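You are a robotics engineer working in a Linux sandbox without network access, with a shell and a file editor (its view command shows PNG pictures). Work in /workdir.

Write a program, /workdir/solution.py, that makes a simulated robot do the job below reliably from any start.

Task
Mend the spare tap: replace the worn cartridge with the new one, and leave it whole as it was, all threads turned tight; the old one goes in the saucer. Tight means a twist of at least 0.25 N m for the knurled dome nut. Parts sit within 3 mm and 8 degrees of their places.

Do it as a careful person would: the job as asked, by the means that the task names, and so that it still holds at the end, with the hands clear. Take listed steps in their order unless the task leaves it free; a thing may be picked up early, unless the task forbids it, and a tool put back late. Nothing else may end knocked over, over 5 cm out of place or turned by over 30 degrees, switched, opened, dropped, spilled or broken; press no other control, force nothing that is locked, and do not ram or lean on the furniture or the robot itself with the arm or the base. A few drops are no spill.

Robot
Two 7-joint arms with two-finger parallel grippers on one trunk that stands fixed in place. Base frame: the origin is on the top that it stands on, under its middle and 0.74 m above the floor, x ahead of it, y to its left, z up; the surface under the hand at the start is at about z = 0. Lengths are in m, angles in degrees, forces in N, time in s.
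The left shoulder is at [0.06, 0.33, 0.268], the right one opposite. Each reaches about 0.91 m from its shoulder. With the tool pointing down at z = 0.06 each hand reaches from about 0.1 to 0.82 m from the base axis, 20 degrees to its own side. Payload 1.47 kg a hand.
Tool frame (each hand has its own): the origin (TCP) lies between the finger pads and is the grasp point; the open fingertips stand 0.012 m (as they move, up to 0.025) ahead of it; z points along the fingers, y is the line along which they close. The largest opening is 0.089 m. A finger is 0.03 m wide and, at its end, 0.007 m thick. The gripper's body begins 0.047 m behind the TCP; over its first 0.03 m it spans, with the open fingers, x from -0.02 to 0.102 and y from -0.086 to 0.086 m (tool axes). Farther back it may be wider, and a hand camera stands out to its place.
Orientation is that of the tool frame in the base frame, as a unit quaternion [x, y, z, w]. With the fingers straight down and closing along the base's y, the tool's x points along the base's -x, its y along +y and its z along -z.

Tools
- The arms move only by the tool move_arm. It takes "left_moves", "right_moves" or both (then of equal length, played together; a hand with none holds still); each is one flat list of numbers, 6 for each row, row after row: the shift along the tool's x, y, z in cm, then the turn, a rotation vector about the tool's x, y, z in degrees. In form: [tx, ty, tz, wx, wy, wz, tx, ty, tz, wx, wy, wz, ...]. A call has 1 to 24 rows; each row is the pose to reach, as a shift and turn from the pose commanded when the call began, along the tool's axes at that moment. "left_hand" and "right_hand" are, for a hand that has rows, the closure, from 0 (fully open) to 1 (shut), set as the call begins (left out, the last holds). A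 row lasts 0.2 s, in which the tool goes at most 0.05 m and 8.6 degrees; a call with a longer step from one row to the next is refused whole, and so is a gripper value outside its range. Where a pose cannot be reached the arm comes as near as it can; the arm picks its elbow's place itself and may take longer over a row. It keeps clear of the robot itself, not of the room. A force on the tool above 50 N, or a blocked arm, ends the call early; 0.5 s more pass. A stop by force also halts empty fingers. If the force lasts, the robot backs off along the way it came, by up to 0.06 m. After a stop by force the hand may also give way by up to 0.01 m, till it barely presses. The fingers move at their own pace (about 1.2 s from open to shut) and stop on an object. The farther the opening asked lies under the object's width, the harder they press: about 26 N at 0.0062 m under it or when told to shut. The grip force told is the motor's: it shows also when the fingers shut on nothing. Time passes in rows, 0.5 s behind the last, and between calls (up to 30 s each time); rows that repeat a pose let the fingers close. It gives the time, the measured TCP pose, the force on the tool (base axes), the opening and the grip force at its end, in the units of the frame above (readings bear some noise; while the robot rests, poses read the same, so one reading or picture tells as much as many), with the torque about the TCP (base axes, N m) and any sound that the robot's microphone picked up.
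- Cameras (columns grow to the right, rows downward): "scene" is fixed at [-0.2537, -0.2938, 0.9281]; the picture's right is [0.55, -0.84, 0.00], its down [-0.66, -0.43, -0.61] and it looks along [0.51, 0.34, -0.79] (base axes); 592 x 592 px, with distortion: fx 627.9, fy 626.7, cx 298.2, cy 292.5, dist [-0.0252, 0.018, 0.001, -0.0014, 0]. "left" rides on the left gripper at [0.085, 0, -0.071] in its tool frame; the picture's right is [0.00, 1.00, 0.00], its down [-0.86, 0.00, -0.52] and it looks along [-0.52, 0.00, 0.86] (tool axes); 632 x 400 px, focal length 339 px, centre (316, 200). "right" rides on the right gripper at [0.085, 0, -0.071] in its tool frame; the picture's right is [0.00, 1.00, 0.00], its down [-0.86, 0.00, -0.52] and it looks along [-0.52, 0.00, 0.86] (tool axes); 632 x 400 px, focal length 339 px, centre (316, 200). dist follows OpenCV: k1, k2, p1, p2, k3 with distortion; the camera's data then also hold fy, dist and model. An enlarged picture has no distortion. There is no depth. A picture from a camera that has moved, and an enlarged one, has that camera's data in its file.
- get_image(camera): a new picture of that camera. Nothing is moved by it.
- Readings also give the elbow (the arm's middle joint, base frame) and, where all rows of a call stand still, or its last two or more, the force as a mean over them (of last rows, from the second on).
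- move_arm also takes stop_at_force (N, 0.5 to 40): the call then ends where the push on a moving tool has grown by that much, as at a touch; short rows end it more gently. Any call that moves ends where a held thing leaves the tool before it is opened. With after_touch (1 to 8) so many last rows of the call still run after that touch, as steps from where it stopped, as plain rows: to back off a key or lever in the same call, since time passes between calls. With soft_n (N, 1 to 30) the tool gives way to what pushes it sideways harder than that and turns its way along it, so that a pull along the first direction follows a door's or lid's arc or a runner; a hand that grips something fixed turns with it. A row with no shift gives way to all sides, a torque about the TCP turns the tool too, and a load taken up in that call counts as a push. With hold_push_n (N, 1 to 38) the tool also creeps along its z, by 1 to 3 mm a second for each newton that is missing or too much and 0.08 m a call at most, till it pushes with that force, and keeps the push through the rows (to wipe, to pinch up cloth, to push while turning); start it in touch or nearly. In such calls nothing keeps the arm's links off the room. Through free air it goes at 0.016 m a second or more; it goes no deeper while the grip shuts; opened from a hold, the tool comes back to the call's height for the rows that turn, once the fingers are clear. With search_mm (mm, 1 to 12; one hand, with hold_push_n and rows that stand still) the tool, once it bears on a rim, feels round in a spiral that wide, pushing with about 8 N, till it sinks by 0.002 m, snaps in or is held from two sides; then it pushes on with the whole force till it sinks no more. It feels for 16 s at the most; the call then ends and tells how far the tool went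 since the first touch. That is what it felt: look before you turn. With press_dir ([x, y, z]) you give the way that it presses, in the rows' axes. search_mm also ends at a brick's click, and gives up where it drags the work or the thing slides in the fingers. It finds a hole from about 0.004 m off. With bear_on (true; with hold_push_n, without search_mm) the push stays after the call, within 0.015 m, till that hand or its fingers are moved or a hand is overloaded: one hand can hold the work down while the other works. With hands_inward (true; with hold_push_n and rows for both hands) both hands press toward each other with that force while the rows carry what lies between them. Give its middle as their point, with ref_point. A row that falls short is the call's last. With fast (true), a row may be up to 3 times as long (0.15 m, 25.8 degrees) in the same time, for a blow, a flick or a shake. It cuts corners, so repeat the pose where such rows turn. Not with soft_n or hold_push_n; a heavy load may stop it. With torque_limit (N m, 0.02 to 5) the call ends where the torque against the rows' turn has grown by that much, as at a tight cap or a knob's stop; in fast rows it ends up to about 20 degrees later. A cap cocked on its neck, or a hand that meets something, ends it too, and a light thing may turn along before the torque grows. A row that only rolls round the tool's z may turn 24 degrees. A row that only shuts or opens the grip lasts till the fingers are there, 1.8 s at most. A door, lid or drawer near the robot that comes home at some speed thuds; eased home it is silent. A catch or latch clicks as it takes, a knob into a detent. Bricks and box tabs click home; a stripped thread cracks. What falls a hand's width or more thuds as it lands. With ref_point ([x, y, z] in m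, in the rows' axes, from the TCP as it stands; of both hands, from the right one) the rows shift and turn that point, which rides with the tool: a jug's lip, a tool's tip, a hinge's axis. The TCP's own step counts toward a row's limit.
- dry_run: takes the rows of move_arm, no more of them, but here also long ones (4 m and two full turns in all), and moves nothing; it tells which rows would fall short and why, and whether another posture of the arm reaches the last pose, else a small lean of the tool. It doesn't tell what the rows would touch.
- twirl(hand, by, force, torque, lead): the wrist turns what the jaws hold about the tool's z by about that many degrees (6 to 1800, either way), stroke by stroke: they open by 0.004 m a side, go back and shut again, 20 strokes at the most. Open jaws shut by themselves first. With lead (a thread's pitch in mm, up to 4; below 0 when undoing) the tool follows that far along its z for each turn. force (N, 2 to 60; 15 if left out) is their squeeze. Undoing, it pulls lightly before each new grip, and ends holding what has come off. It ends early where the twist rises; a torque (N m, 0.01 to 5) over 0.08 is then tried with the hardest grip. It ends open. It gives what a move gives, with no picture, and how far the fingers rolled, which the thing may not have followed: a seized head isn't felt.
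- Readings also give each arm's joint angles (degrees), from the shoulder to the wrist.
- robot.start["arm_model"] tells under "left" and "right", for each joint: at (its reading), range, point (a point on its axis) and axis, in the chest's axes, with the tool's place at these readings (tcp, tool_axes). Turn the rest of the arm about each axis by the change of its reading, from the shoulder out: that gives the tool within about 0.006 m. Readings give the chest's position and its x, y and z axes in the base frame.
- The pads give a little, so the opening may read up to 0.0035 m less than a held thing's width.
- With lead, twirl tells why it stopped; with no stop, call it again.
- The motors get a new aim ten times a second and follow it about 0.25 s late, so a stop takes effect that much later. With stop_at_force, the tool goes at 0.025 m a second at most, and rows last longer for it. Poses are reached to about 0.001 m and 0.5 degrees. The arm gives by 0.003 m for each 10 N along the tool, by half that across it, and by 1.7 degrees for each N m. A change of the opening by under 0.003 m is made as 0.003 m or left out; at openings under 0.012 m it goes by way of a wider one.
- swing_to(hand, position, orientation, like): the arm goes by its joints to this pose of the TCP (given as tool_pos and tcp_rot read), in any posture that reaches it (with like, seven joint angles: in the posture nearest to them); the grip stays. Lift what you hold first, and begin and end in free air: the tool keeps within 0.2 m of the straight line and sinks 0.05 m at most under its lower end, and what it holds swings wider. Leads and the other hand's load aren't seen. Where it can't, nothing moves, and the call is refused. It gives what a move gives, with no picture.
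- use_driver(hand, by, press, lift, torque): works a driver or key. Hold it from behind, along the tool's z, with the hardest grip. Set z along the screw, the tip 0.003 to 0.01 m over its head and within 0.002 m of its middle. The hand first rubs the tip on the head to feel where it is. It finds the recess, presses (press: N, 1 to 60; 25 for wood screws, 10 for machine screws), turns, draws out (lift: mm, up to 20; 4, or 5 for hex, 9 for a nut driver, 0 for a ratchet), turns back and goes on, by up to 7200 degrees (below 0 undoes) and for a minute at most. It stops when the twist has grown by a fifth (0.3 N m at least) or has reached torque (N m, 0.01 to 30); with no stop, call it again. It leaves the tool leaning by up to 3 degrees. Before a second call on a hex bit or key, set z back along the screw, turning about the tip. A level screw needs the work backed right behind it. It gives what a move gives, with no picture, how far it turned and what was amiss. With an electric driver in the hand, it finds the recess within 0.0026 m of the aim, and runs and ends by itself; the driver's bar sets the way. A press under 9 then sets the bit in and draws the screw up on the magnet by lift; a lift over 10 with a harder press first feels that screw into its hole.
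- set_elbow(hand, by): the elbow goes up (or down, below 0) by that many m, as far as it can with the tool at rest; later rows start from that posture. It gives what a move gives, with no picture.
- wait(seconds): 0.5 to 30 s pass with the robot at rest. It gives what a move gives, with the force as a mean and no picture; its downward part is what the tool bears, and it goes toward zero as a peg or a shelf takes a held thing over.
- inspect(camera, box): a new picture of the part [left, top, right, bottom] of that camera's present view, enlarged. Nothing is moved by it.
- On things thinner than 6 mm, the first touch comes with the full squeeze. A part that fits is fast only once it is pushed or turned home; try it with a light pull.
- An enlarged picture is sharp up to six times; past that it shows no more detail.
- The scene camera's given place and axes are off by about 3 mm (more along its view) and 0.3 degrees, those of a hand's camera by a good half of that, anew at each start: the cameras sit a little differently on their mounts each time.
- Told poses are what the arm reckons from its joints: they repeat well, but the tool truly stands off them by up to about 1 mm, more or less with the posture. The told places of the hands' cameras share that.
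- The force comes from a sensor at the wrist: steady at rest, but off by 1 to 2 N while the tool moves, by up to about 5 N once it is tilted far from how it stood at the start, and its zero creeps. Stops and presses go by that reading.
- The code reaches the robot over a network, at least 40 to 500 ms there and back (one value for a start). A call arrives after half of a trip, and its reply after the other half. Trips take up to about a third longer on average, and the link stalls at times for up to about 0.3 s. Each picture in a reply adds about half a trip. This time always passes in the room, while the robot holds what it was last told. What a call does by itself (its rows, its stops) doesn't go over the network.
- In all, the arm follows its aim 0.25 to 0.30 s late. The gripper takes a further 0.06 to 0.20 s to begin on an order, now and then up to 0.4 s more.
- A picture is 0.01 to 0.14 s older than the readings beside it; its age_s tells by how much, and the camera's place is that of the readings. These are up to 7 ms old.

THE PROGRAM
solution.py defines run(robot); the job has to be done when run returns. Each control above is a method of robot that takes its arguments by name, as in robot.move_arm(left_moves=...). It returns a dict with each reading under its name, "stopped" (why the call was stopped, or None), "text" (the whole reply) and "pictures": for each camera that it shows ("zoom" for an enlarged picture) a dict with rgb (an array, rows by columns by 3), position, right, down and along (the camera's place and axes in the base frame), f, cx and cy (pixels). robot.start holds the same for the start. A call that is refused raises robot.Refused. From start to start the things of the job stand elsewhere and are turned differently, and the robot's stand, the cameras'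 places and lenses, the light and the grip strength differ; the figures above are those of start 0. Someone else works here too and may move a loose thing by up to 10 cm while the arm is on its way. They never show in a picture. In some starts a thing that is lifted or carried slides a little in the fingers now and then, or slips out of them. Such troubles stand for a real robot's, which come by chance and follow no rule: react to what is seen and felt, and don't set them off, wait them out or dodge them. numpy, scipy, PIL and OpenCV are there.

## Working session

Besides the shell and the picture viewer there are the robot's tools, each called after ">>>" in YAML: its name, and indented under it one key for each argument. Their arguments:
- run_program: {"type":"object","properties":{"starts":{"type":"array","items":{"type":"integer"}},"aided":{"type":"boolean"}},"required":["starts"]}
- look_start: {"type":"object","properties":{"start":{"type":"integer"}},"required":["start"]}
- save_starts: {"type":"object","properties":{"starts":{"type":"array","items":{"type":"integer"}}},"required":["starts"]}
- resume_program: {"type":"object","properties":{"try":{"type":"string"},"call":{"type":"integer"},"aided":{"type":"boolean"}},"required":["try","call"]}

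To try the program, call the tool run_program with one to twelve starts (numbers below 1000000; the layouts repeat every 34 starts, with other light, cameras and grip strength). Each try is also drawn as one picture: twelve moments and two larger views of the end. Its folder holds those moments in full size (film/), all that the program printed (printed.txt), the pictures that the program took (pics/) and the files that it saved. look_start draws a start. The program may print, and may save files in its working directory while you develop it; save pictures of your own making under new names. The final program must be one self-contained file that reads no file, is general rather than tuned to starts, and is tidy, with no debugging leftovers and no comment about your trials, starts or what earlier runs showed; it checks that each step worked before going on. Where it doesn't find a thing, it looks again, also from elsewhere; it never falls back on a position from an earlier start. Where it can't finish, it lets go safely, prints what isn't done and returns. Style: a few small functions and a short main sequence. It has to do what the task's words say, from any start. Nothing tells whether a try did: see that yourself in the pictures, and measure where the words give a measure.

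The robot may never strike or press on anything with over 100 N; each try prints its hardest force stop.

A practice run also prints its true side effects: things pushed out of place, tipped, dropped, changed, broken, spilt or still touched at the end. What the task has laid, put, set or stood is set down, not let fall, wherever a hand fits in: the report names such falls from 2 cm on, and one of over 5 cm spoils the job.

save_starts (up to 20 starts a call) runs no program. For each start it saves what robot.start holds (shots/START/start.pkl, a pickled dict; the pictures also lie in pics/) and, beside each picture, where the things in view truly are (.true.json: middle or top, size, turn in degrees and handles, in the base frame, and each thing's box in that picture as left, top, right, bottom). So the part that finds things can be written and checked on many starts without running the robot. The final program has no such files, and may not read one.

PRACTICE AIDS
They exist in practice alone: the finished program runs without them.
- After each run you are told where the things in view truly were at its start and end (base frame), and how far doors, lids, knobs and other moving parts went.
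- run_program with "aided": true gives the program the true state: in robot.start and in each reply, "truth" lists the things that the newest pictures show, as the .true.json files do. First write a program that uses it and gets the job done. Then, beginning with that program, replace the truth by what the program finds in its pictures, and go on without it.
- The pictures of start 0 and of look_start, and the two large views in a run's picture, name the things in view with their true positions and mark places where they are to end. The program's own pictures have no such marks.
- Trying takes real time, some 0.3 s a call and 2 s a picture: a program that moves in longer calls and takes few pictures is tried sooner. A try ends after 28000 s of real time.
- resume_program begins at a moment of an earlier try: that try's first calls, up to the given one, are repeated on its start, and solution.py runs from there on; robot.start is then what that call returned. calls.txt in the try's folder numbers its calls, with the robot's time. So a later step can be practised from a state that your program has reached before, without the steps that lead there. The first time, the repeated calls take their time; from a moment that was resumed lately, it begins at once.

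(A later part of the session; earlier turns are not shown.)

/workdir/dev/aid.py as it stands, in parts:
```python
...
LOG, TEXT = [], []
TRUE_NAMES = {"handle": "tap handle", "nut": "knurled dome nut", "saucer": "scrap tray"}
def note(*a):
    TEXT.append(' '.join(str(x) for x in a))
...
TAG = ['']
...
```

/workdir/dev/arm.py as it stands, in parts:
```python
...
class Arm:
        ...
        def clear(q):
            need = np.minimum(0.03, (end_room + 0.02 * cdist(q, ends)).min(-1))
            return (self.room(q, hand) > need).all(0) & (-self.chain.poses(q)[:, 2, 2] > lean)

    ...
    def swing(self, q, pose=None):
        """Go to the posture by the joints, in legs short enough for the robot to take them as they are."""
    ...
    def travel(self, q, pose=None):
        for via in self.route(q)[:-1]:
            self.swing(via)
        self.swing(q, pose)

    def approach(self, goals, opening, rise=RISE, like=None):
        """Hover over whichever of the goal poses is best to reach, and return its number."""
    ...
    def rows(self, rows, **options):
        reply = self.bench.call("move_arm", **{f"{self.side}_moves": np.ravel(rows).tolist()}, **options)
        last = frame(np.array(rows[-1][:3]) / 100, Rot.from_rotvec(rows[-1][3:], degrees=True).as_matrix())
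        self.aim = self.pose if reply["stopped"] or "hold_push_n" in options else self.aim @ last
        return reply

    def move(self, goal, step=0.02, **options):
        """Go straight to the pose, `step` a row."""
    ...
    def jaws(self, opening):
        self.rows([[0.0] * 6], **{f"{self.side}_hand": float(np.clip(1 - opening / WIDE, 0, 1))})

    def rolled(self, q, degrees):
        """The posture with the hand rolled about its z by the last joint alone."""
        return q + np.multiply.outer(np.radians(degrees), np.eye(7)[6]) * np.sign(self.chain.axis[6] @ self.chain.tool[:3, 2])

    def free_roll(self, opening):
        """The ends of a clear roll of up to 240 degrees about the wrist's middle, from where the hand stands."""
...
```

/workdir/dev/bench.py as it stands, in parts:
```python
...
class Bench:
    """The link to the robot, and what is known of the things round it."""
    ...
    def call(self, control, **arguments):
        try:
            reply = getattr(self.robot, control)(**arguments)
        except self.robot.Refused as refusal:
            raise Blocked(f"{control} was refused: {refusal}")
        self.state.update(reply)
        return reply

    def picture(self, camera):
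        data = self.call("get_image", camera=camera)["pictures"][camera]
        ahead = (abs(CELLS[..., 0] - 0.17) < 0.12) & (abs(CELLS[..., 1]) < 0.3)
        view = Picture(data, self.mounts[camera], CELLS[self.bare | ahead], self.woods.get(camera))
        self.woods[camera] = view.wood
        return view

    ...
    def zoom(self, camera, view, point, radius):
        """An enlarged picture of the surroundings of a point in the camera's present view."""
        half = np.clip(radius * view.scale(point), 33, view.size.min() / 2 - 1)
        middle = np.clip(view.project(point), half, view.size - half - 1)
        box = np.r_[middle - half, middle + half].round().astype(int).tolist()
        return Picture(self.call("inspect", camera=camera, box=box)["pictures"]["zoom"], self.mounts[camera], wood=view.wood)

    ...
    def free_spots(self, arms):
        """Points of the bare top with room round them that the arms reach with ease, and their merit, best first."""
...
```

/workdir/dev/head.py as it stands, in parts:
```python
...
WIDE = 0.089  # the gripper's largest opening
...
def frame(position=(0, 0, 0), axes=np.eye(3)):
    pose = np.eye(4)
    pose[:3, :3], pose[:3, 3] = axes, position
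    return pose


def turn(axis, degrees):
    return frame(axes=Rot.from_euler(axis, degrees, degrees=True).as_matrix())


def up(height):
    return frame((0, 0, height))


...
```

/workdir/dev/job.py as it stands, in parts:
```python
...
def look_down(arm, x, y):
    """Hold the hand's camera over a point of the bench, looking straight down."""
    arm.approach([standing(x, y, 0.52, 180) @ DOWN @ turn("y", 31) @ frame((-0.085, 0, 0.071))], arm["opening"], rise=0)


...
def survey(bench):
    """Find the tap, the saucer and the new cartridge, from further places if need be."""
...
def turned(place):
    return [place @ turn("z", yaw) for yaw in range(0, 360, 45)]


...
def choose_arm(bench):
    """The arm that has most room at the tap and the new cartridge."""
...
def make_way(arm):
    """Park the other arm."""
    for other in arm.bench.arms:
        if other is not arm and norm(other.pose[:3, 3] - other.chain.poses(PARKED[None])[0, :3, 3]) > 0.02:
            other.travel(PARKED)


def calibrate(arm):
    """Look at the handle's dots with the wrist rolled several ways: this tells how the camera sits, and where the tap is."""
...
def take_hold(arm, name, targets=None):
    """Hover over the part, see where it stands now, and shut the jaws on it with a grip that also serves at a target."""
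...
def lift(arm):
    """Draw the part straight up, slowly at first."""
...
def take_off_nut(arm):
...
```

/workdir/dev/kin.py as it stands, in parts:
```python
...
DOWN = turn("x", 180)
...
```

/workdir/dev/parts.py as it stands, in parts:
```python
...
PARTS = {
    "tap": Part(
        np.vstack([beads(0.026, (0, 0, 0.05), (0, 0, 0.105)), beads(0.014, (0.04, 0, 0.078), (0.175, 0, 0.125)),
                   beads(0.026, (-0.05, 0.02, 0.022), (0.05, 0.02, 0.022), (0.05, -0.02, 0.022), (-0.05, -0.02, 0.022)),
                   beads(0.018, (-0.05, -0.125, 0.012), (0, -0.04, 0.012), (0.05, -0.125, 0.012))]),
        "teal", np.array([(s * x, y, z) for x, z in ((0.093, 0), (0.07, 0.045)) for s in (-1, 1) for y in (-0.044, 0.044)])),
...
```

```bash
cd /workdir && cat dev/job.py
```

```text
# ---------------------------------------------------------------- looking round

def look_down(arm, x, y):
    """Hold the hand's camera over a point of the bench, looking straight down."""
    arm.approach([standing(x, y, 0.52, 180) @ DOWN @ turn("y", 31) @ frame((-0.085, 0, 0.071))], arm["opening"], rise=0)


def measure(bench, camera, view, name):
    """Find the part in the view and measure it in an enlarged picture; its pose, or None."""
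    old = bench.places.get(name)
    if name == "handle":
        height = old[2, 3] + DOTS[0, 2]
        rough = find_dots(view, height)[0]
        middle = apply(old if rough is None else rough, DOTS).mean(0)
        return find_dots(bench.zoom(camera, view, middle, 0.025), height)[0]
    pose, score = find_shape(view, name)
    if score < 0.35:
        return None
    if name in ("tap", "saucer"):
        return pose
    close = bench.zoom(camera, view, apply(pose, (0, 0, 0.025)), 0.04)
    fine, score = find_shape(close, name, 0.0005)
    pose = fine if score > 0.3 else pose
    if name == "nut":
        return pose @ turn("z", yaw_of(old))
    yaw = find_lug(close, pose)
    if yaw is None:
        dx, dy = pose[:2, 3] - view.pose[:2, 3]
        unmoved = old is not None and norm(old[:2, 3] - pose[:2, 3]) < 0.008
        yaw = yaw_of(old) if unmoved else np.degrees(np.arctan2(dy, dx))
    return pose @ turn("z", yaw)


def survey(bench):
    """Find the tap, the saucer and the new cartridge, from further places if need be."""
    wanted = ("tap", "saucer", "new cartridge")
    for x, y in ((0.2, 0.18), (0.27, 0.42), (0.12, 0.12)):
        for arm in sorted(bench.arms, key=lambda arm: abs(arm.pose[1, 3])):
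            arm.jaws(0.015)
            with suppress(Blocked):
                look_down(arm, x, y if arm.side == "left" else -y)
        views = {camera: bench.picture(camera) for camera in ("left", "right", "scene")}
        for view in views.values():
            bench.map_from(view)
        for name in wanted:
            for camera in sorted(views, key=lambda camera: (camera == "scene") - find_shape(views[camera], name)[1]):
                pose = measure(bench, camera, views[camera], name)
                if pose is not None and name == "tap":
                    height = PARTS["handle"].seat[2, 3] + DOTS[0, 2]
                    pose = find_dots(bench.zoom(camera, views[camera], apply(pose, (0, 0, height)), 0.04), height)[0]
                if pose is not None:
                    bench.places[name] = pose
                    break
        if all(name in bench.places for name in wanted):
            set_tap(bench, bench.places["tap"])
            return bench.chart()
    raise Trouble("not found: " + ", ".join(name for name in wanted if name not in bench.places))


def set_tap(bench, handle):
    bench.places["tap"] = handle @ inv(PARTS["handle"].seat)
    for name in ("handle", "nut", "worn cartridge"):
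        bench.places[name] = seat_of(bench, name)


def seat_of(bench, name):
    return bench.places["tap"] @ PARTS[name].seat


def turned(place):
    return [place @ turn("z", yaw) for yaw in range(0, 360, 45)]


def effort(arm, name, places):
    """For each grip on the part, the cost of the best posture at one of the places."""
    part = PARTS[name]
    goals = [place @ grip for grip in part.grips for place in places]
    return arm.postures(goals, part.width + 0.018, seeds=12, alone=True)[1].reshape(len(part.grips), -1).min(1)


def choose_arm(bench):
    """The arm that has most room at the tap and the new cartridge."""
    def cost(arm):
        nut, new = (effort(arm, name, [bench.places[name]]).min() for name in ("nut", "new cartridge"))
        return 2 * nut + min(new, 15) + min(effort(arm, "worn cartridge", turned(bench.places["saucer"])[::2]).min(), 6)

    return min(bench.arms, key=cost)


def make_way(arm):
    """Park the other arm."""
    for other in arm.bench.arms:
        if other is not arm and norm(other.pose[:3, 3] - other.chain.poses(PARKED[None])[0, :3, 3]) > 0.02:
            other.travel(PARKED)


def calibrate(arm):
    """Look at the handle's dots with the wrist rolled several ways: this tells how the camera sits, and where the tap is."""
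    bench, handle = arm.bench, arm.bench.places["handle"]
    arm.jaws(0.065)
    arm.approach([handle @ grip for grip in PARTS["handle"].grips], 0.065)
    arm.at_tap, hover, sights = arm.q, arm.aim, []
    for roll in (*np.linspace(*arm.free_roll(0.065), 3), None):
        if roll is None:
            arm.swing(arm.at_tap, hover)
            arm.move(up(-0.055) @ hover, stop_at_force=8)
        else:
            arm.swing(arm.rolled(arm.at_tap, roll), hover @ turn("z", roll))
        close = bench.zoom(arm.side, bench.picture(arm.side), apply(handle, DOTS).mean(0), 0.015)
        pixels = find_dots(close, apply(handle, DOTS)[0, 2])[1]
        if pixels is not None:
            sights.append((close, pixels))
    arm.move(hover)
    if len(sights) < 2:
        raise Trouble("the handle's dots were not seen")

    def poses(v):
        return frame(v[:3], Rot.from_rotvec(v[3:6]).as_matrix()), handle @ standing(*v[6:])

    def errors(v):
        mount, place = poses(v)
        off = [(view.project(apply(place, DOTS), view.told @ mount) - pixels) / view.scale(place[:3, 3]) for view, pixels in sights]
        return np.r_[np.ravel(off) / 0.0001, v / [0.002, 0.002, 0.002, 0.003, 0.003, 0.003, 1, 1, 0.0007, 99]]

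    bench.mounts[arm.side], handle = poses(least_squares(errors, np.zeros(10), x_scale="jac").x)
    set_tap(bench, handle)


# ---------------------------------------------------------------- handling

def on_bench(place):
    return place[2, 3] < 0.05


def take_hold(arm, name, targets=None):
    """Hover over the part, see where it stands now, and shut the jaws on it with a grip that also serves at a target."""
    bench, part = arm.bench, PARTS[name]
    opening = part.width + 0.018
    arm.jaws(opening)
    for _ in range(5):
        place = planned = bench.places[name]
        costs = effort(arm, name, [place]) + (np.minimum(effort(arm, name, targets), 50) if targets else 0)
        grips = [grip for grip, cost in zip(part.grips, costs) if cost <= costs.min() + 1.5]
        grip = grips[arm.approach([place @ grip for grip in grips], opening, like=None if on_bench(place) else arm.at_tap)]
        if on_bench(place):
            place = measure(bench, arm.side, bench.picture(arm.side), name)
            if place is None:
                raise Lost(name)
            bench.places[name] = place
        shift, spin = step_between(planned, place)
        if norm(shift) < 0.012 and norm(spin) < 15:
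            break
    else:
        raise Trouble(f"the {name} was never found twice in one place")
    arm.move(up(0.05) @ place @ grip)
    if arm.move(place @ grip, stop_at_force=8)["stopped"]:
        raise Trouble(f"the fingers met something on the way down to the {name}")
    arm.jaws(0)
    arm.holds, arm.grip = name, inv(bench.places.pop(name)) @ arm.pose
    check_hold(arm)


def check_hold(arm):
    if abs(arm["opening"] - PARTS[arm.holds].width) > 0.003:
        name, arm.holds = arm.holds, None
        raise Lost(name)


def lift(arm):
    """Draw the part straight up, slowly at first."""
    start = arm.pose
    stopped = arm.move(up(0.03) @ start, step=0.004, stop_at_force=20)["stopped"]
    check_hold(arm)
    if stopped:
        raise Trouble(f"the {arm.holds} does not come up")
    arm.move(up(RISE) @ start)
    check_hold(arm)


def carry_over(arm, places, like=None):
    """Bring the held part over one of the places, and return that one."""
    try:
        return places[arm.approach([place @ arm.grip for place in places], PARTS[arm.holds].width + 0.018, like=like)]
    finally:
        check_hold(arm)


def feel_down(arm, place, start, force=3):
    """Lower the held part toward the place till it touches; how far above the place it then is."""
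    goal = place @ arm.grip
    touched = (arm.move(up(start) @ goal, stop_at_force=6)["stopped"]
               or arm.move(up(-0.006) @ goal, step=0.0015, stop_at_force=force)["stopped"])
    check_hold(arm)
    return arm.pose[2, 3] - goal[2, 3] if touched else -np.inf


def let_go(arm, place):
    name, arm.holds = arm.holds, None
    arm.bench.places[name] = place
    arm.jaws(PARTS[name].width + 0.018)
    arm.move(up(RISE) @ arm.pose)


def set_down(arm, place):
    """Lower the part that hovers over the place, and let go if it meets the surface there."""
    if not -0.02 < feel_down(arm, place, 0.008) < 0.025:
        arm.move(up(RISE) @ place @ arm.grip)
        return False
    let_go(arm, place)
    return True


def put_aside(arm, arms=None):
    """Stand the held part on a free spot of the bench."""
    choices = []
    for _, (spot, merit) in zip(range(8), arm.bench.free_spots(arms or [arm])):
        places = turned(frame(spot))
        costs = arm.postures([place @ arm.grip for place in places], PARTS[arm.holds].width + 0.018, seeds=8)[1]
        choices.append((costs.min() - 40 * merit, places))
    for _, places in sorted(choices, key=lambda choice: choice[0]):
        with suppress(Blocked):
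            if set_down(arm, carry_over(arm, places)):
                return
    raise Trouble(f"there is no free spot for the {arm.holds}")


def insert(arm, mouth, within):
    """Lower the held part into its seat; where it catches on the mouth, feel round for the way in."""
    seat = carry_over(arm, [seat_of(arm.bench, arm.holds)], arm.at_tap)
    height = feel_down(arm, seat, mouth + 0.012)
    if height > within:
        arm.rows([[0.0] * 6] * 3, hold_push_n=10, search_mm=4, press_dir=(-arm.pose[2, :3]).tolist())
        height = arm.pose[2, 3] - (seat @ arm.grip)[2, 3]
    if not -0.004 < height < within:
        arm.move(up(RISE) @ seat @ arm.grip, step=0.005)
        raise Trouble(f"the {arm.holds} does not go in")
    return seat


def feel_axis(arm):
    """Jaws that are shut on the nut draw the tool onto the tap's axis, along the line on which they close."""
    tap, across = arm.bench.places["tap"], arm.pose[:2, 1]
    tap[:2, 3] += 0.5 * across * (across @ (arm.pose[:2, 3] - tap[:2, 3]))


def wind_back(arm, way, height):
    """Open, roll back, and shut on the nut again at that height; how far the hand can then roll that way."""
    opening = PARTS["nut"].width + 0.014
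    arm.jaws(opening)
    low, high = arm.free_roll(opening)
    arm.roll(high if way < 0 else low)
    arm.settle(standing(*arm.bench.places["tap"][:2, 3], height, yaw_of(arm.aim)) @ DOWN)
    arm.jaws(0)
    check_hold(arm)
    feel_axis(arm)
    return way * (high - low)


def comes_off(arm):
    """Try the nut with a light pull."""
    start, before = arm.aim, arm["wrist_force"][2]
    arm.move(up(0.004) @ start, step=0.002)
    if arm["wrist_force"][2] > before - 5:
        return True
    arm.move(start)
    return False


# ---------------------------------------------------------------- the steps

def take_off_handle(arm):
    if not on_bench(arm.bench.places["handle"]):
        take_hold(arm, "handle")
        lift(arm)
        put_aside(arm)


def take_off_nut(arm):
    if on_bench(arm.bench.places["nut"]):
        return
    take_hold(arm, "nut")
    height, turned = arm.aim[2, 3], 0
    while turned < 2.5 * 360 or not comes_off(arm):
        if turned > 8 * 360:
            raise Trouble("the nut does not come undone")
        stroke = wind_back(arm, -1, height + PITCH * turned / 360)
        arm.roll(stroke, sink=PITCH * stroke / 360)
        feel_axis(arm)
        turned -= stroke
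    lift(arm)
    put_aside(arm)


def scrap_worn(main):
    bench, name = main.bench, "worn cartridge"
    arm = min(bench.arms, key=lambda arm: 10 * (arm is not main) + (
        effort(arm, name, [bench.places[name]]) + effort(arm, name, turned(bench.places["saucer"]))).min())
    make_way(arm)
    take_hold(arm, name, turned(bench.places["saucer"]))
    lift(arm)
    for _ in range(4):
        planned = bench.places["saucer"]
        place = carry_over(arm, turned(planned @ up(0.004)))
        seen = measure(bench, arm.side, bench.picture(arm.side), "saucer")
        if seen is None:
            raise Lost("saucer")
        bench.places["saucer"] = seen
        if norm(seen[:2, 3] - planned[:2, 3]) < 0.012 and set_down(arm, place):
            return make_way(main)
    raise Trouble("the worn cartridge could not be set in the saucer")


def fit_new(arm):
    take_hold(arm, "new cartridge", [seat_of(arm.bench, "new cartridge")])
    lift(arm)
    let_go(arm, insert(arm, 0.029, 0.009))
    note('   top', press_on(arm, 0.162, 8))


def screw_on_nut(arm):
    take_hold(arm, "nut")
    lift(arm)
    seat = carry_over(arm, turned(seat_of(arm.bench, "nut")), arm.at_tap)
    feel_down(arm, seat, 0.035)
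    done, height = 0, (seat @ arm.grip)[2, 3]
    while True:
        stroke = wind_back(arm, 1, height + PITCH * max(0, 3 - done / 360))
        if arm.roll(stroke, hold_push_n=4, torque_limit=0.2)["stopped"]:
            break
        done += stroke
        if done > 8 * 360:
            raise Trouble("the nut does not come tight")
    for _ in range(8):
        if arm["torque"][2] < 0.36:
            arm.roll(2.5, step=1)
    let_go(arm, seat)


def press_on(arm, top, force):
    """Press with shut fingers on what stands on the tap; the height at which they met it, and the reply to the press."""
    goal = standing(*arm.bench.places["tap"][:2, 3], top + 0.025, yaw_of(arm.aim)) @ DOWN
    arm.jaws(0)
    arm.move(up(0.03) @ goal)
    arm.move(up(-0.004) @ goal, step=0.002, stop_at_force=4)
    met = arm.pose[2, 3] - goal[2, 3]
    reply = arm.rows([[0.0] * 6] * 8, hold_push_n=force)
    arm.move(up(0.06) @ goal)
    return met, "snap" in reply["text"]


def fit_handle(arm):
    take_hold(arm, "handle", [seat_of(arm.bench, "handle")])
    lift(arm)
    let_go(arm, insert(arm, 0.018, 0.011))
    note('   top', press_on(arm, 0.171, 26))


def clear_hands(bench):
    for arm in bench.arms:
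        if arm.holds:
            arm.move(up(0.04) @ arm.pose, stop_at_force=20)
            put_aside(arm)
        elif arm.pose[2, 3] < 0.24:
            arm.jaws(max(arm["opening"] + 0.01, 0.03))
            arm.move(up(0.06) @ arm.pose)


def attempt(step, arm):
    for tries_left in (3, 2, 1, 0):
        try:
            return step(arm)
        except Trouble as trouble:
            print(f"{step.__name__}: {trouble!r}")
            if not tries_left:
                raise
            clear_hands(arm.bench)
            if isinstance(trouble, Lost):
                search(arm, trouble.args[0])


def run(robot):
    bench = Bench(robot)
    survey(bench)
    arm = choose_arm(bench)
    make_way(arm)
    calibrate(arm)
    for step in (take_off_handle, take_off_nut, scrap_worn, fit_new, screw_on_nut, fit_handle):
        attempt(step, arm)
    arm.move(up(0.08) @ arm.aim)
    bench.picture(arm.side)
```

```bash
cd /workdir && cat dev/aid.py; cat mk.sh lg.sh; cat dev/show.py dev/ov2.py dev/data.py
```

```text
# ---- dev only
import pickle, time, traceback
np.set_printoptions(precision=4, suppress=True, linewidth=200)
LOG, TEXT = [], []
TRUE_NAMES = {"handle": "tap handle", "nut": "knurled dome nut", "saucer": "scrap tray"}
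def note(*a):
    TEXT.append(' '.join(str(x) for x in a))
_call = Bench.call
def logged_call(self, control, **kw):
    t = time.process_time()
    try:
        r = _call(self, control, **kw)
    except Blocked as e:
        LOG.append(dict(control=control, kw=kw, refused=str(e))); note(len(LOG), control, 'REFUSED', e); raise
    e = {k: v for k, v in self.state.items() if k not in ('pictures', 'arm_model')}
    e['pics'] = {c: {k: v for k, v in p.items() if k != 'rgb'} for c, p in (r.get('pictures') or {}).items()}
    e.update(control=control, kw=kw, places={k: v.copy() for k, v in self.places.items()}, tag=TAG[0],
             holds={a.side: (a.holds, a.grip) for a in self.arms}, mounts={k: v.copy() for k, v in self.mounts.items()})
    LOG.append(e)
    side = kw.get('hand') or ('left' if 'left_moves' in kw else 'right' if 'right_moves' in kw else None)
    extra = ' | '.join(l for l in r['text'].split('\n') if l and not l.startswith(('left_', 'right_', 'chest', 'time', 'left joints', 'right joints', 'stopped in')))
    if side and control != 'dry_run':
        a = [a for a in self.arms if a.side == side][0]
        opts = {k: v for k, v in kw.items() if not k.endswith('moves') and k not in ('hand', 'position', 'orientation', 'like')}
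        note(len(LOG), '%.1f' % r['time_s'], control, side[0], opts or '', 'p', a['tool_pos'], 'yaw %.1f' % yaw_of(a.pose), 'F', a['wrist_force'], 'Tz', a['torque'][2], 'o', a['opening'], 'g', a['grip_force'],
             'q', a['joint angles'].round().astype(int), ('STOP ' + str(r['stopped'])[:90]) if r['stopped'] else '', extra[:300])
    else:
        note(len(LOG), control, kw.get('camera', ''), TAG[0], extra[:260] if control == 'dry_run' else '')
    return r
Bench.call = logged_call
TAG = ['']
_route = Arm.route
def logged_route(self, goal):
    t = time.process_time()
    try:
        way = _route(self, goal)
    except Blocked:
        note('  route FAILED', self.side, np.degrees(self.q).round(), np.degrees(goal).round(), self.room(np.array([self.q, goal]), self.hand()).round(3).tolist(), '%.1f s' % (time.process_time() - t)); raise
    note('  route', self.side, len(way), 'legs; room', self.room(np.array([self.q, goal]), self.hand()).round(3).tolist(), '%.1f s' % (time.process_time() - t))
    return way
Arm.route = logged_route
def true_place(bench, name):
    for t in bench.state.get('truth') or []:
        if t['name'] == TRUE_NAMES.get(name, name) or t['name'] == name:
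            return place_of(name, t)
def place_of(name, t):
    if name == 'saucer':
        c = t.get('top') or t['centre']; return standing(c[0], c[1], 0, 0)
    yaw = t['yaw'] + (180 if name == 'handle' else -90 if 'cartridge' in name else 0)
    off = 0.035 if name == 'handle' else 0.0015 if 'cartridge' in name else 0
    return standing(t['centre'][0], t['centre'][1], t['foot_top_z'][0], yaw) @ frame((-off, 0, 0))
def tagged(fn):
    def inner(*a, **k):
        old = TAG[0]; TAG[0] = fn.__name__ + ':' + next((x for x in a[1:] if isinstance(x, str) and x in PARTS), '')
        note('##', TAG[0])
        try: return fn(*a, **k)
        except Trouble as e: note('## trouble', e); raise
        finally: TAG[0] = old
    inner.__name__ = fn.__name__
    return inner
for _n in 'survey calibrate take_hold lift carry_over put_aside insert take_off_handle take_off_nut scrap_worn fit_new screw_on_nut fit_handle'.split():
    if _n in globals(): globals()[_n] = tagged(globals()[_n])
_check = check_hold
def check_hold(arm):
    if arm.holds and TAG[0].split(':')[0] in ('lift', 'carry_over', 'take_hold'):
        old = TAG[0]; TAG[0] = 'inhand ' + old.split(':')[0] + ' ' + arm.holds
        arm.bench.call('get_image', camera=arm.side); TAG[0] = old
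        t = [t for t in arm.bench.state.get('truth') or [] if t['name'] == TRUE_NAMES.get(arm.holds, arm.holds)]
        if t:
            P = place_of(arm.holds, t[0]); B = arm.pose @ inv(arm.grip); d = arm.pose[:3, :3].T @ (P[:3, 3] - B[:3, 3])
            note('   in hand', arm.holds, 'true-believed (tool axes, mm)', (d * 1000).round(1), 'yaw %.1f' % ((yaw_of(P) - yaw_of(B) + 180) % 360 - 180), 'tilt', t[0]['tilt'])
    _check(arm)
_measure = measure
def measure(bench, camera, view, name):
    pose = _measure(bench, camera, view, name); P = true_place(bench, 'handle' if name == 'tap' else name)
    note('   measured', name, camera, None if pose is None else (pose[:2, 3].round(4), round(yaw_of(pose), 1)), 'true', None if P is None else (P[:3, 3].round(4), round(yaw_of(P), 1)))
    return pose
_set_tap = set_tap
def set_tap(bench, handle):
    _set_tap(bench, handle); note('   tap', bench.places['tap'][:3, 3], round(yaw_of(handle), 2), {k: v[:3, 3] * 1000 for k, v in bench.mounts.items()})
_spots = Bench.free_spots
def logged_spots(self, arms):
    spots = [s for _, s in zip(range(8), _spots(self, arms))]
    im = np.zeros(self.bare.shape + (3,), np.uint8); im[self.low] = (90, 60, 40); im[self.bare] = (120, 200, 220); im[self.open == 0] = (0, 0, 120)
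    im[self.beside(np.vstack([self.things(), MAST] + [a.chain.column for a in self.arms])) < 0] = (255, 255, 255)
    im = cv2.resize(im, None, fx=4, fy=4, interpolation=cv2.INTER_NEAREST)
    for k, (p, m) in enumerate(spots):
        cv2.putText(im, str(k), (int((p[1] + 0.7) * 400) - 3, int((p[0] + 0.3) * 400) + 6), 0, 0.4, (255, 0, 0), 1)
    cv2.imwrite('map_%03d.png' % len(LOG), im); note('   spots', [(p[:2].round(2).tolist(), round(float(m), 3)) for p, m in spots])
    return iter(spots)
Bench.free_spots = logged_spots
if 'search' not in globals():
    def search(arm, name):
        bench = arm.bench; TAG[0] = 'lost ' + name; got = None
        bench.call('wait', seconds=1)
        def see(cam):
            v = bench.picture(cam)
            for t in bench.state.get('truth') or []:
                if t['name'] == TRUE_NAMES.get(name, name):
                    bench.zoom(cam, v, np.array(t['centre']), 0.07); return t
        got = see('scene'); got = see(arm.side) or got
        with suppress(Blocked): look_down(arm, *(got['centre'][:2] if got else (0.2, 0.05)))
        got = see(arm.side) or got
        note('LOST', name, got); print('LOST', name, got and (got['centre'], got['tilt']))
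        if got is None or got.get('tilt', 0) > 8: raise RuntimeError('lost')
        bench.places[name] = place_of(name, got)
_run = run
def run(robot):
    LOG.clear(); TEXT.clear(); t = time.process_time()
    try:
        _run(robot)
    except Exception:
        note(traceback.format_exc()); print(traceback.format_exc()[-200:])
    pickle.dump(dict(log=LOG, start={k: v for k, v in robot.start.items() if k != 'pictures'}), open('log.pkl', 'wb'))
    open('log.txt', 'w').write('\n'.join(TEXT))
    print('calls', len(LOG), 'sim', [e for e in LOG if 'time_s' in e][-1]['time_s'] if LOG else 0, 'cpu %.0f' % (time.process_time() - t))
#!/bin/sh
cd /workdir/dev && cat head.py kin.py parts.py arm.py see.py bench.py "$@" > ../solution.py && python3 -m py_compile ../solution.py
#!/bin/sh
# usage: lg.sh run from to
sed -n "${2:-1},${3:-9999}p" runs/$1/log.txt | grep -v -e dry_run -e get_image -e ' inspect ' | sed -e 's/move_arm //; s/np.float64//g; s/array//g; s/stopped in row/row/; s/(left hand)//; s/(right hand)//; s/the force on the tool changed by as much as was asked.*//; s/  */ /g; s/stop_at_force/saf/; s/[lr][a-z]*_hand.: \([01].[0-9]\{1,2\}\)[0-9]*/h \1/' | cut -c1-${4:-200}
import sys; sys.path.insert(0,'/workdir/dev')
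from data import *
cols=int(sys.argv[1]); sc=float(sys.argv[2]); ims=[]
for a in sys.argv[3:]:
    run,tag,idx=a.split(',',2)
    es=[e for r,e in shots(run,tag)]
    for k in eval('['+idx+']'):
        im=data(es[k])['rgb'][:,:,::-1]
        if im.shape[:2]!=(400,632): im=cv2.copyMakeBorder(cv2.resize(im,(400,400)),0,0,0,232,0)
        ims.append(cv2.resize(np.clip(255*(im/255.)**.75,0,255).astype(np.uint8),None,fx=sc,fy=sc,interpolation=cv2.INTER_AREA))
while len(ims)%cols: ims.append(ims[0]*0)
cv2.imwrite('/workdir/pics/m.png',np.vstack([np.hstack(ims[i:i+cols]) for i in range(0,len(ims),cols)]))
import sys; sys.path.insert(0,'/workdir/dev')
from data import *
ims=[]
for run,tag,colour in [a.split(',') for a in sys.argv[1:]]:
    es=[e for r,e in shots(run,tag)]
    for a,b in zip(es,es[1:]):
        if a['control']=='get_image' and b['control']=='inspect':
            cam=a['kw']['camera']; v=S.Picture(data(a),a['mounts'][cam],S.CELLS[(abs(S.CELLS[...,0]-.17)<.12)&(abs(S.CELLS[...,1])<.3)])
            z=S.Picture(data(b),a['mounts'][cam],wood=v.wood); im=np.ascontiguousarray(data(b)['rgb'][:,:,::-1])
            im=np.clip(255*(im/255.)**.6,0,255).astype(np.uint8)
            cs,_=cv2.findContours(z.masks[colour].astype(np.uint8),cv2.RETR_LIST,cv2.CHAIN_APPROX_NONE); cv2.drawContours(im,cs,-1,(0,255,0),1)
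            name=tag.split(':')[1]
            for t in b.get('truth') or []:
                if t['name']==S.TRUE_NAMES.get(name,name):
                    P=S.place_of(name,t); h=cv2.convexHull(z.project(S.apply(P,S.PARTS[name].shape)).astype(np.int32)); cv2.polylines(im,[h],True,(255,0,255),1)
            ims.append(im); break
while len(ims)%2: ims.append(ims[0]*0)
cv2.imwrite('/workdir/pics/m.png',np.vstack([np.hstack(ims[i:i+2]) for i in range(0,len(ims),2)]))
import sys, pickle, glob, os, json, numpy as np, cv2
sys.path.insert(0,'/workdir')
import solution as S
np.set_printoptions(precision=3, suppress=True, linewidth=200)
def entries(run):
    """log entries with pictures attached"""
    L=pickle.load(open(run+'/log.pkl','rb')); files=sorted(f for f in glob.glob(run+'/pics/*.png') if not os.path.basename(f).startswith('000'))
    k=0
    for e in L['log']:
        for c,p in e.get('pics',{}).items():
            if k<len(files): p['file']=files[k]
            k+=1
    return L['log']
def data(e):
    c,p=next(iter(e['pics'].items())); return dict(p,rgb=cv2.imread(p['file'])[:,:,::-1])
def shots(pattern,tag=None):
    for run in sorted(glob.glob('/workdir/runs/'+pattern)):
        if os.path.exists(run+'/log.pkl'):
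            for e in entries(run):
                if e.get('pics') and (tag is None or e['tag']==tag): yield os.path.basename(run),e
```

View /workdir/pics/m.png

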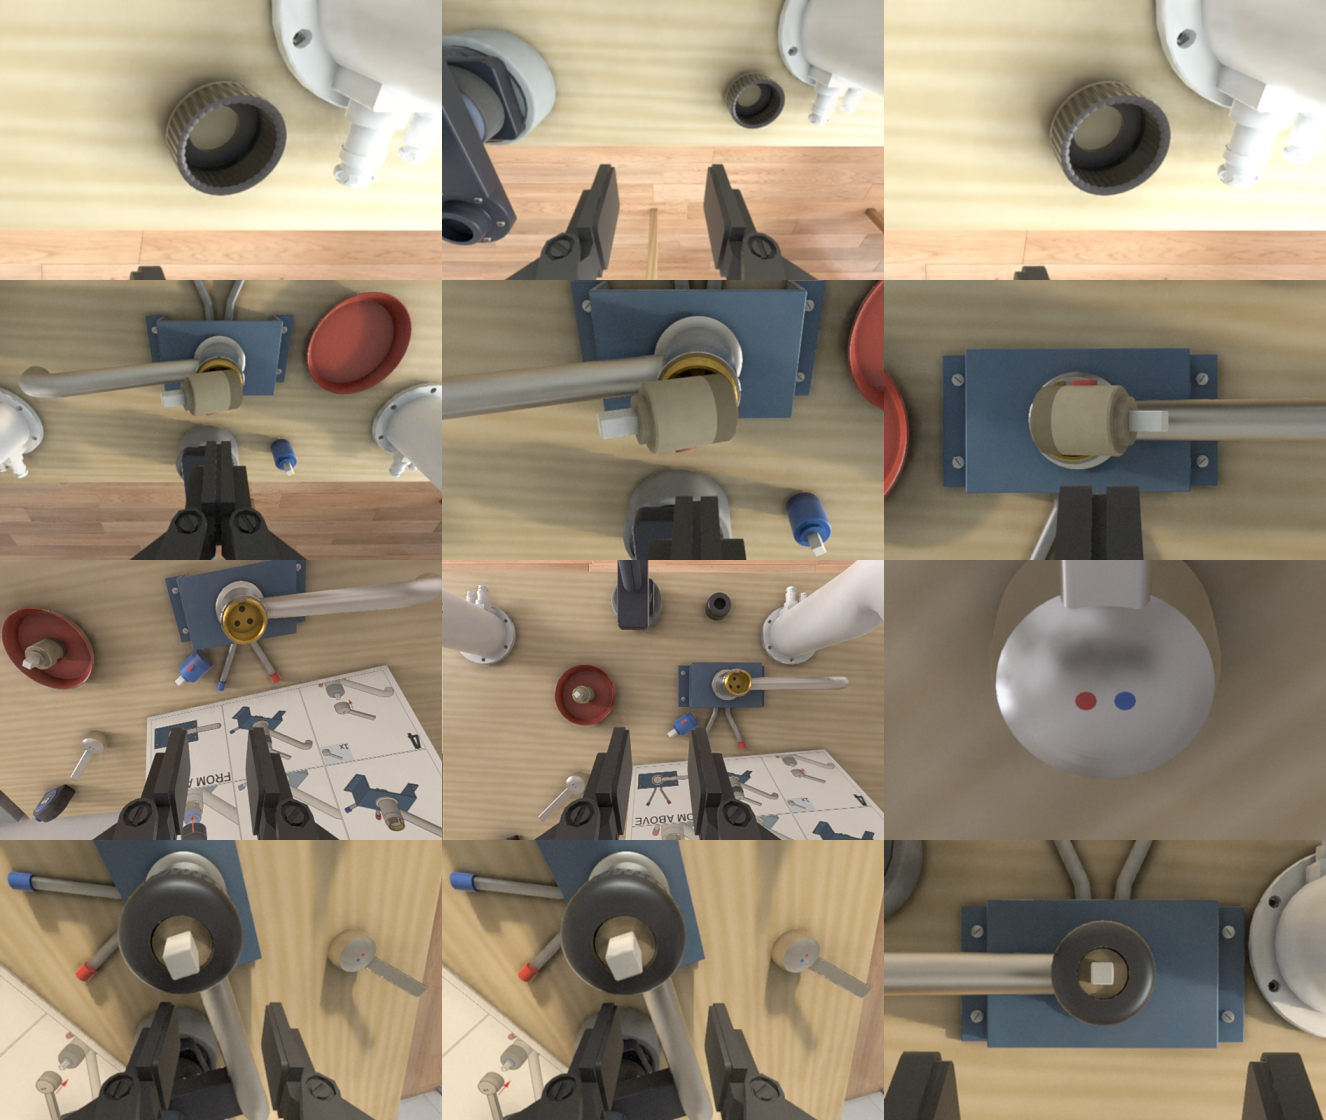

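```bash
cd /workdir && ls runs | tr '\n' ' '; echo; for r in runs/01[78]*; do echo $r; grep -h -e "LOST" -e "left the tool" -e "no longer" $r/log.txt | cut -c1-420; done; nproc; free -g
```

```text
002_start1 004_start0 005_start0 006_start0 007_start0 008_start0 009_start0 010_start32 011_start0 012_start0 012_start34 013_start68 014_start106 014_start107 014_start120 014_start134 015_start102 016_start136 016_start137 017_start136 017_start137 017_start172 017_start177 018_start137 018_start173 018_start174 018_start175 018_start178 018_start179 018_start185 018_start188 018_start190 018_start195 018_start201 018_start202 
runs/017_start136
204 393.2 move_arm l {'stop_at_force': 20} p [0.3388 0.4927 0.0545] yaw -90.2 F [ 0.3  0.3 -0.3] Tz 0.01 o 0.0219 g 0.9 q [ -26   -7   -4  159   -1   28 -120] STOP stopped in row 8 (left hand): the held thing left the tool; the commanded pose is now the  
LOST handle {'name': 'tap handle', 'centre': [0.34, 0.46, 0.021], 'size': [0.112, 0.042, 0.042], 'yaw': 91.0, 'tilt': 0, 'foot_top_z': [0.0, 0.042]}
runs/017_start137
LOST new cartridge {'name': 'new cartridge', 'centre': [0.062, 0.218, 0.033], 'size': [0.035, 0.038, 0.065], 'yaw': 4.0, 'tilt': 0, 'foot_top_z': [0.0, 0.065]}
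runs/017_start172
165 274.1 move_arm r {'stop_at_force': 20} p [0.2495 0.0299 0.1031] yaw 134.0 F [-0.6 -0.4  0.1] Tz 0.03 o 0.0 g 20.5 q [ 60   0   2 140   0  40 -72] STOP stopped in row 8 (right hand): the held thing left the tool; the commanded pose is now the 
LOST new cartridge {'name': 'new cartridge', 'centre': [0.247, 0.03, 0.033], 'size': [0.035, 0.038, 0.065], 'yaw': -135.0, 'tilt': 0, 'foot_top_z': [0.0, 0.065]}
190 298.7 swing_to r  p [0.1902 0.1532 0.2359] yaw 170.8 F [-1.3 -0.1  1.5] Tz -0.01 o 0.0 g 20.8 q [ 58   6  18 109  -3  66 -94] STOP stopped (right hand): the held thing left the tool; the commanded pose is now the measured stopped (right hand): the held thing left the tool; the commanded pose is now the measured one
LOST new cartridge {'name': 'new cartridge', 'centre': [0.257, 0.093, 0.019], 'size': [0.035, 0.038, 0.065], 'yaw': -146.0, 'tilt': 90, 'foot_top_z': [-0.006, 0.044]}
runs/017_start177
46 63.4 move_arm l {'stop_at_force': 6} p [0.3521 0.4508 0.0511] yaw 45.0 F [-2.8 -0.5 11.5] Tz -0.01 o 0.0 g 10.6 q [-23  -8   0 160   0  28  23] STOP stopped in row 4 (left hand): the held thing left the tool; the commanded pose is now the  
LOST handle {'name': 'tap handle', 'centre': [0.329, 0.423, 0.021], 'size': [0.112, 0.042, 0.042], 'yaw': 48.0, 'tilt': 0, 'foot_top_z': [0.0, 0.042]}
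131 195.6 move_arm l {'stop_at_force': 20} p [ 0.1093 -0.038   0.0996] yaw -43.9 F [ 0.3 -0.2  0. ] Tz -0.01 o 0.0 g 19.0 q [ 80  -6   3 147   0  39  38] STOP stopped in row 8 (left hand): the held thing left the tool; the commanded pose is now the  
LOST new cartridge {'name': 'new cartridge', 'centre': [0.111, -0.04, 0.033], 'size': [0.035, 0.038, 0.065], 'yaw': 46.0, 'tilt': 0, 'foot_top_z': [0.0, 0.065]}
runs/018_start137
193 336.4 move_arm l  p [-0.0098 -0.1609  0.1083] yaw 0.2 F [ 0.2 -0.3 -0.3] Tz 0.01 o 0.0365 g 1.4 q [ 82  14  17 120  -6  46 102] STOP stopped in row 3 (left hand): the held thing left the tool; the commanded pose is now the  
LOST nut {'name': 'knurled dome nut', 'centre': [-0.014, -0.253, 0.015], 'size': [0.051, 0.051, 0.029], 'yaw': -14.0, 'tilt': 180, 'foot_top_z': [0.0, 0.029]}
runs/018_start173
runs/018_start174
runs/018_start175
runs/018_start178
runs/018_start179
111 170.8 move_arm l  p [ 0.1708 -0.0208  0.255 ] yaw 0.1 F [ 0.2  0.2 -0.7] Tz 0.01 o 0.0 g 22.0 q [ 73 -21  -1 133   0  68  73] STOP stopped in row 3 (left hand): the held thing left the tool; the commanded pose is now the  
LOST worn cartridge {'name': 'worn cartridge', 'centre': [0.169, -0.004, 0.143], 'size': [0.035, 0.038, 0.065], 'yaw': -90.0, 'tilt': 69, 'foot_top_z': [0.114, 0.171]}
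runs/018_start185
runs/018_start188
99 145.9 swing_to r  p [0.0776 0.1198 0.1041] yaw 73.3 F [-3.  -4.8  0.4] Tz 0.34 o 0.0339 g 12.4 q [ 15  42  83 126 -55  65  56] STOP stopped (right hand): the held thing left the tool; the commanded pose is now the measured stopped (right hand): the held thing left the tool; the commanded pose is now the measured one
LOST nut {'name': 'knurled dome nut', 'centre': [0.08, 0.17, 0.133], 'size': [0.051, 0.051, 0.029], 'yaw': 126.0, 'tilt': 0, 'foot_top_z': [0.118, 0.147]}
LOST new cartridge {'name': 'new cartridge', 'centre': [0.245, 0.303, 0.033], 'size': [0.035, 0.038, 0.065], 'yaw': -146.0, 'tilt': 0, 'foot_top_z': [0.0, 0.065]}
435 629.8 swing_to r  p [0.2118 0.0202 0.1153] yaw -90.3 F [-0.3  0.   0.2] Tz 0.0 o 0.0077 g 1.4 q [ 66  -7   0 145   0  42 157] STOP stopped (right hand): the held thing left the tool; the commanded pose is now the measured heard: thud | stopped (right hand): the held thing left the tool; the commanded pose is now the measured one
runs/018_start190
runs/018_start195
LOST new cartridge {'name': 'new cartridge', 'centre': [0.089, -0.197, 0.033], 'size': [0.035, 0.038, 0.065], 'yaw': 145.0, 'tilt': 0, 'foot_top_z': [0.0, 0.065]}
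runs/018_start201
runs/018_start202
LOST new cartridge {'name': 'new cartridge', 'centre': [0.102, -0.23, 0.033], 'size': [0.035, 0.038, 0.065], 'yaw': -48.0, 'tilt': 0, 'foot_top_z': [0.0, 0.065]}
LOST new cartridge {'name': 'new cartridge', 'centre': [0.197, -0.246, 0.033], 'size': [0.035, 0.038, 0.065], 'yaw': -48.0, 'tilt': 0, 'foot_top_z': [0.0, 0.065]}
2
               total        used        free      shared  buff/cache   available
Mem:               3           0           3           0           0           3
Swap:              0           0           0
```

```bash
cd /workdir
cat > dev/drop.py <<'E'
def run(robot):
    rng = np.random.default_rng(int(abs(robot.start['left_tool_pos'][2]) * 1e6 + robot.start['pictures']['scene']['f'] * 100))
    bench = Bench(robot)
    survey(bench)
    arm = choose_arm(bench)
    make_way(arm)
    tap = bench.places['tap']
    refs = []
    for dy in (-0.13, 0.13):
        with suppress(Blocked):
            arm.jaws(0.015)
            look_down(arm, 0.17, tap[1, 3] + dy)
            refs.append((arm.q, arm.aim))
            TAG[0] = 'ref'; bench.picture(arm.side); bench.picture('scene')
    calibrate(arm)
    def fall(name):
        here = arm.pose
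        mode = rng.random()
        if mode > 0.25:
            spots = [s for _, (s, m) in zip(range(4), bench.free_spots([arm]))]
            spot = spots[rng.integers(len(spots))] if here[2, 3] > 0.2 else tap[:3, 3]
            f = rng.uniform(0.3, 1)
            goal = here.copy(); goal[:2, 3] += f * (spot[:2] - here[:2, 3]); goal[2, 3] = rng.uniform(0.2, 0.26) if f < 0.7 or here[2, 3] < 0.2 else rng.uniform(0.13, 0.2)
            with suppress(Trouble):
                arm.approach([goal @ turn('z', a) for a in (0, 45, -45, 90, -90, 180)], 0.07, rise=0)
            d = (spot[:2] - here[:2, 3]); d = d / norm(d) * rng.uniform(0, 0.04)
        else:
            d = rng.normal(0, 0.004, 2)
        arm.holds = None
        shift = arm.aim[:3, :3].T @ np.r_[d, 0]
        arm.rows([np.r_[100 * shift * k / 3, 0, 0, 0] for k in (1, 2, 3)], **{arm.side + '_hand': 0.0})
        note('DROP', name, 'from', arm.pose[:3, 3])
        bench.call('wait', seconds=2)
        got = None
        def truth():
            return next((t for t in bench.state.get('truth') or [] if t['name'] == TRUE_NAMES.get(name, name)), None)
        TAG[0] = 'here ' + name; bench.picture(arm.side); got = truth()
        arm.move(up(0.04) @ arm.aim)
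        arm.jaws(0.015)
        for q, pose in refs:
            arm.travel(q, pose)
            TAG[0] = 'after ' + name; bench.picture(arm.side); got = truth() or got; bench.picture('scene'); got = truth() or got
        note('FELL', name, got); print('FELL', name, got and (got['centre'], got['tilt'], got['yaw']))
        if got is None or got['centre'][2] < -0.01: return
        c = np.array(got['centre']) + rng.normal(0, 0.006, 3)
        arm.jaws(WIDE)
        with suppress(Trouble):
            arm.approach([p @ DOWN for p in turned(frame(c + (0, 0, 0.12)))], WIDE, rise=0)
            q, hover = arm.q, arm.aim
            for roll in np.linspace(*arm.free_roll(WIDE), 3):
                arm.swing(arm.rolled(q, roll), hover @ turn('z', roll))
                TAG[0] = 'close ' + name
                bench.zoom(arm.side, bench.picture(arm.side), c, 0.07)
        bench.places['x' + name] = frame(np.array(got['centre']) - (0, 0, 0.012)); PARTS['x' + name] = PARTS['nut']
        if norm(np.array(got['centre'][:2]) - tap[:2, 3]) < 0.05 and got['centre'][2] > 0.1: raise RuntimeError('on tap')
    order = rng.random()
    for name in ('handle', 'nut', 'worn cartridge', 'new cartridge'):
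        try:
            if name == 'nut':
                global put_aside
                keep = put_aside; put_aside = lambda arm: None
                try: take_off_nut(arm)
                finally: put_aside = keep
            else:
                take_hold(arm, name); lift(arm)
        except Lost as e:
            note('slipped', name); arm.holds = None
        fall(name)
_run = run
def run(robot):
    LOG.clear(); TEXT.clear()
    try: _run(robot)
    except Exception: note(traceback.format_exc()); print(traceback.format_exc()[-100:])
    pickle.dump(dict(log=LOG, start={k: v for k, v in robot.start.items() if k != 'pictures'}), open('log.pkl', 'wb'))
    open('log.txt', 'w').write('\n'.join(TEXT))
E
./mk.sh job.py aid.py drop.py; df -h /workdir | tail -1; du -sh runs
```

```text
/dev/vda        252G  2.1G   80G   3% /
546M	runs
```

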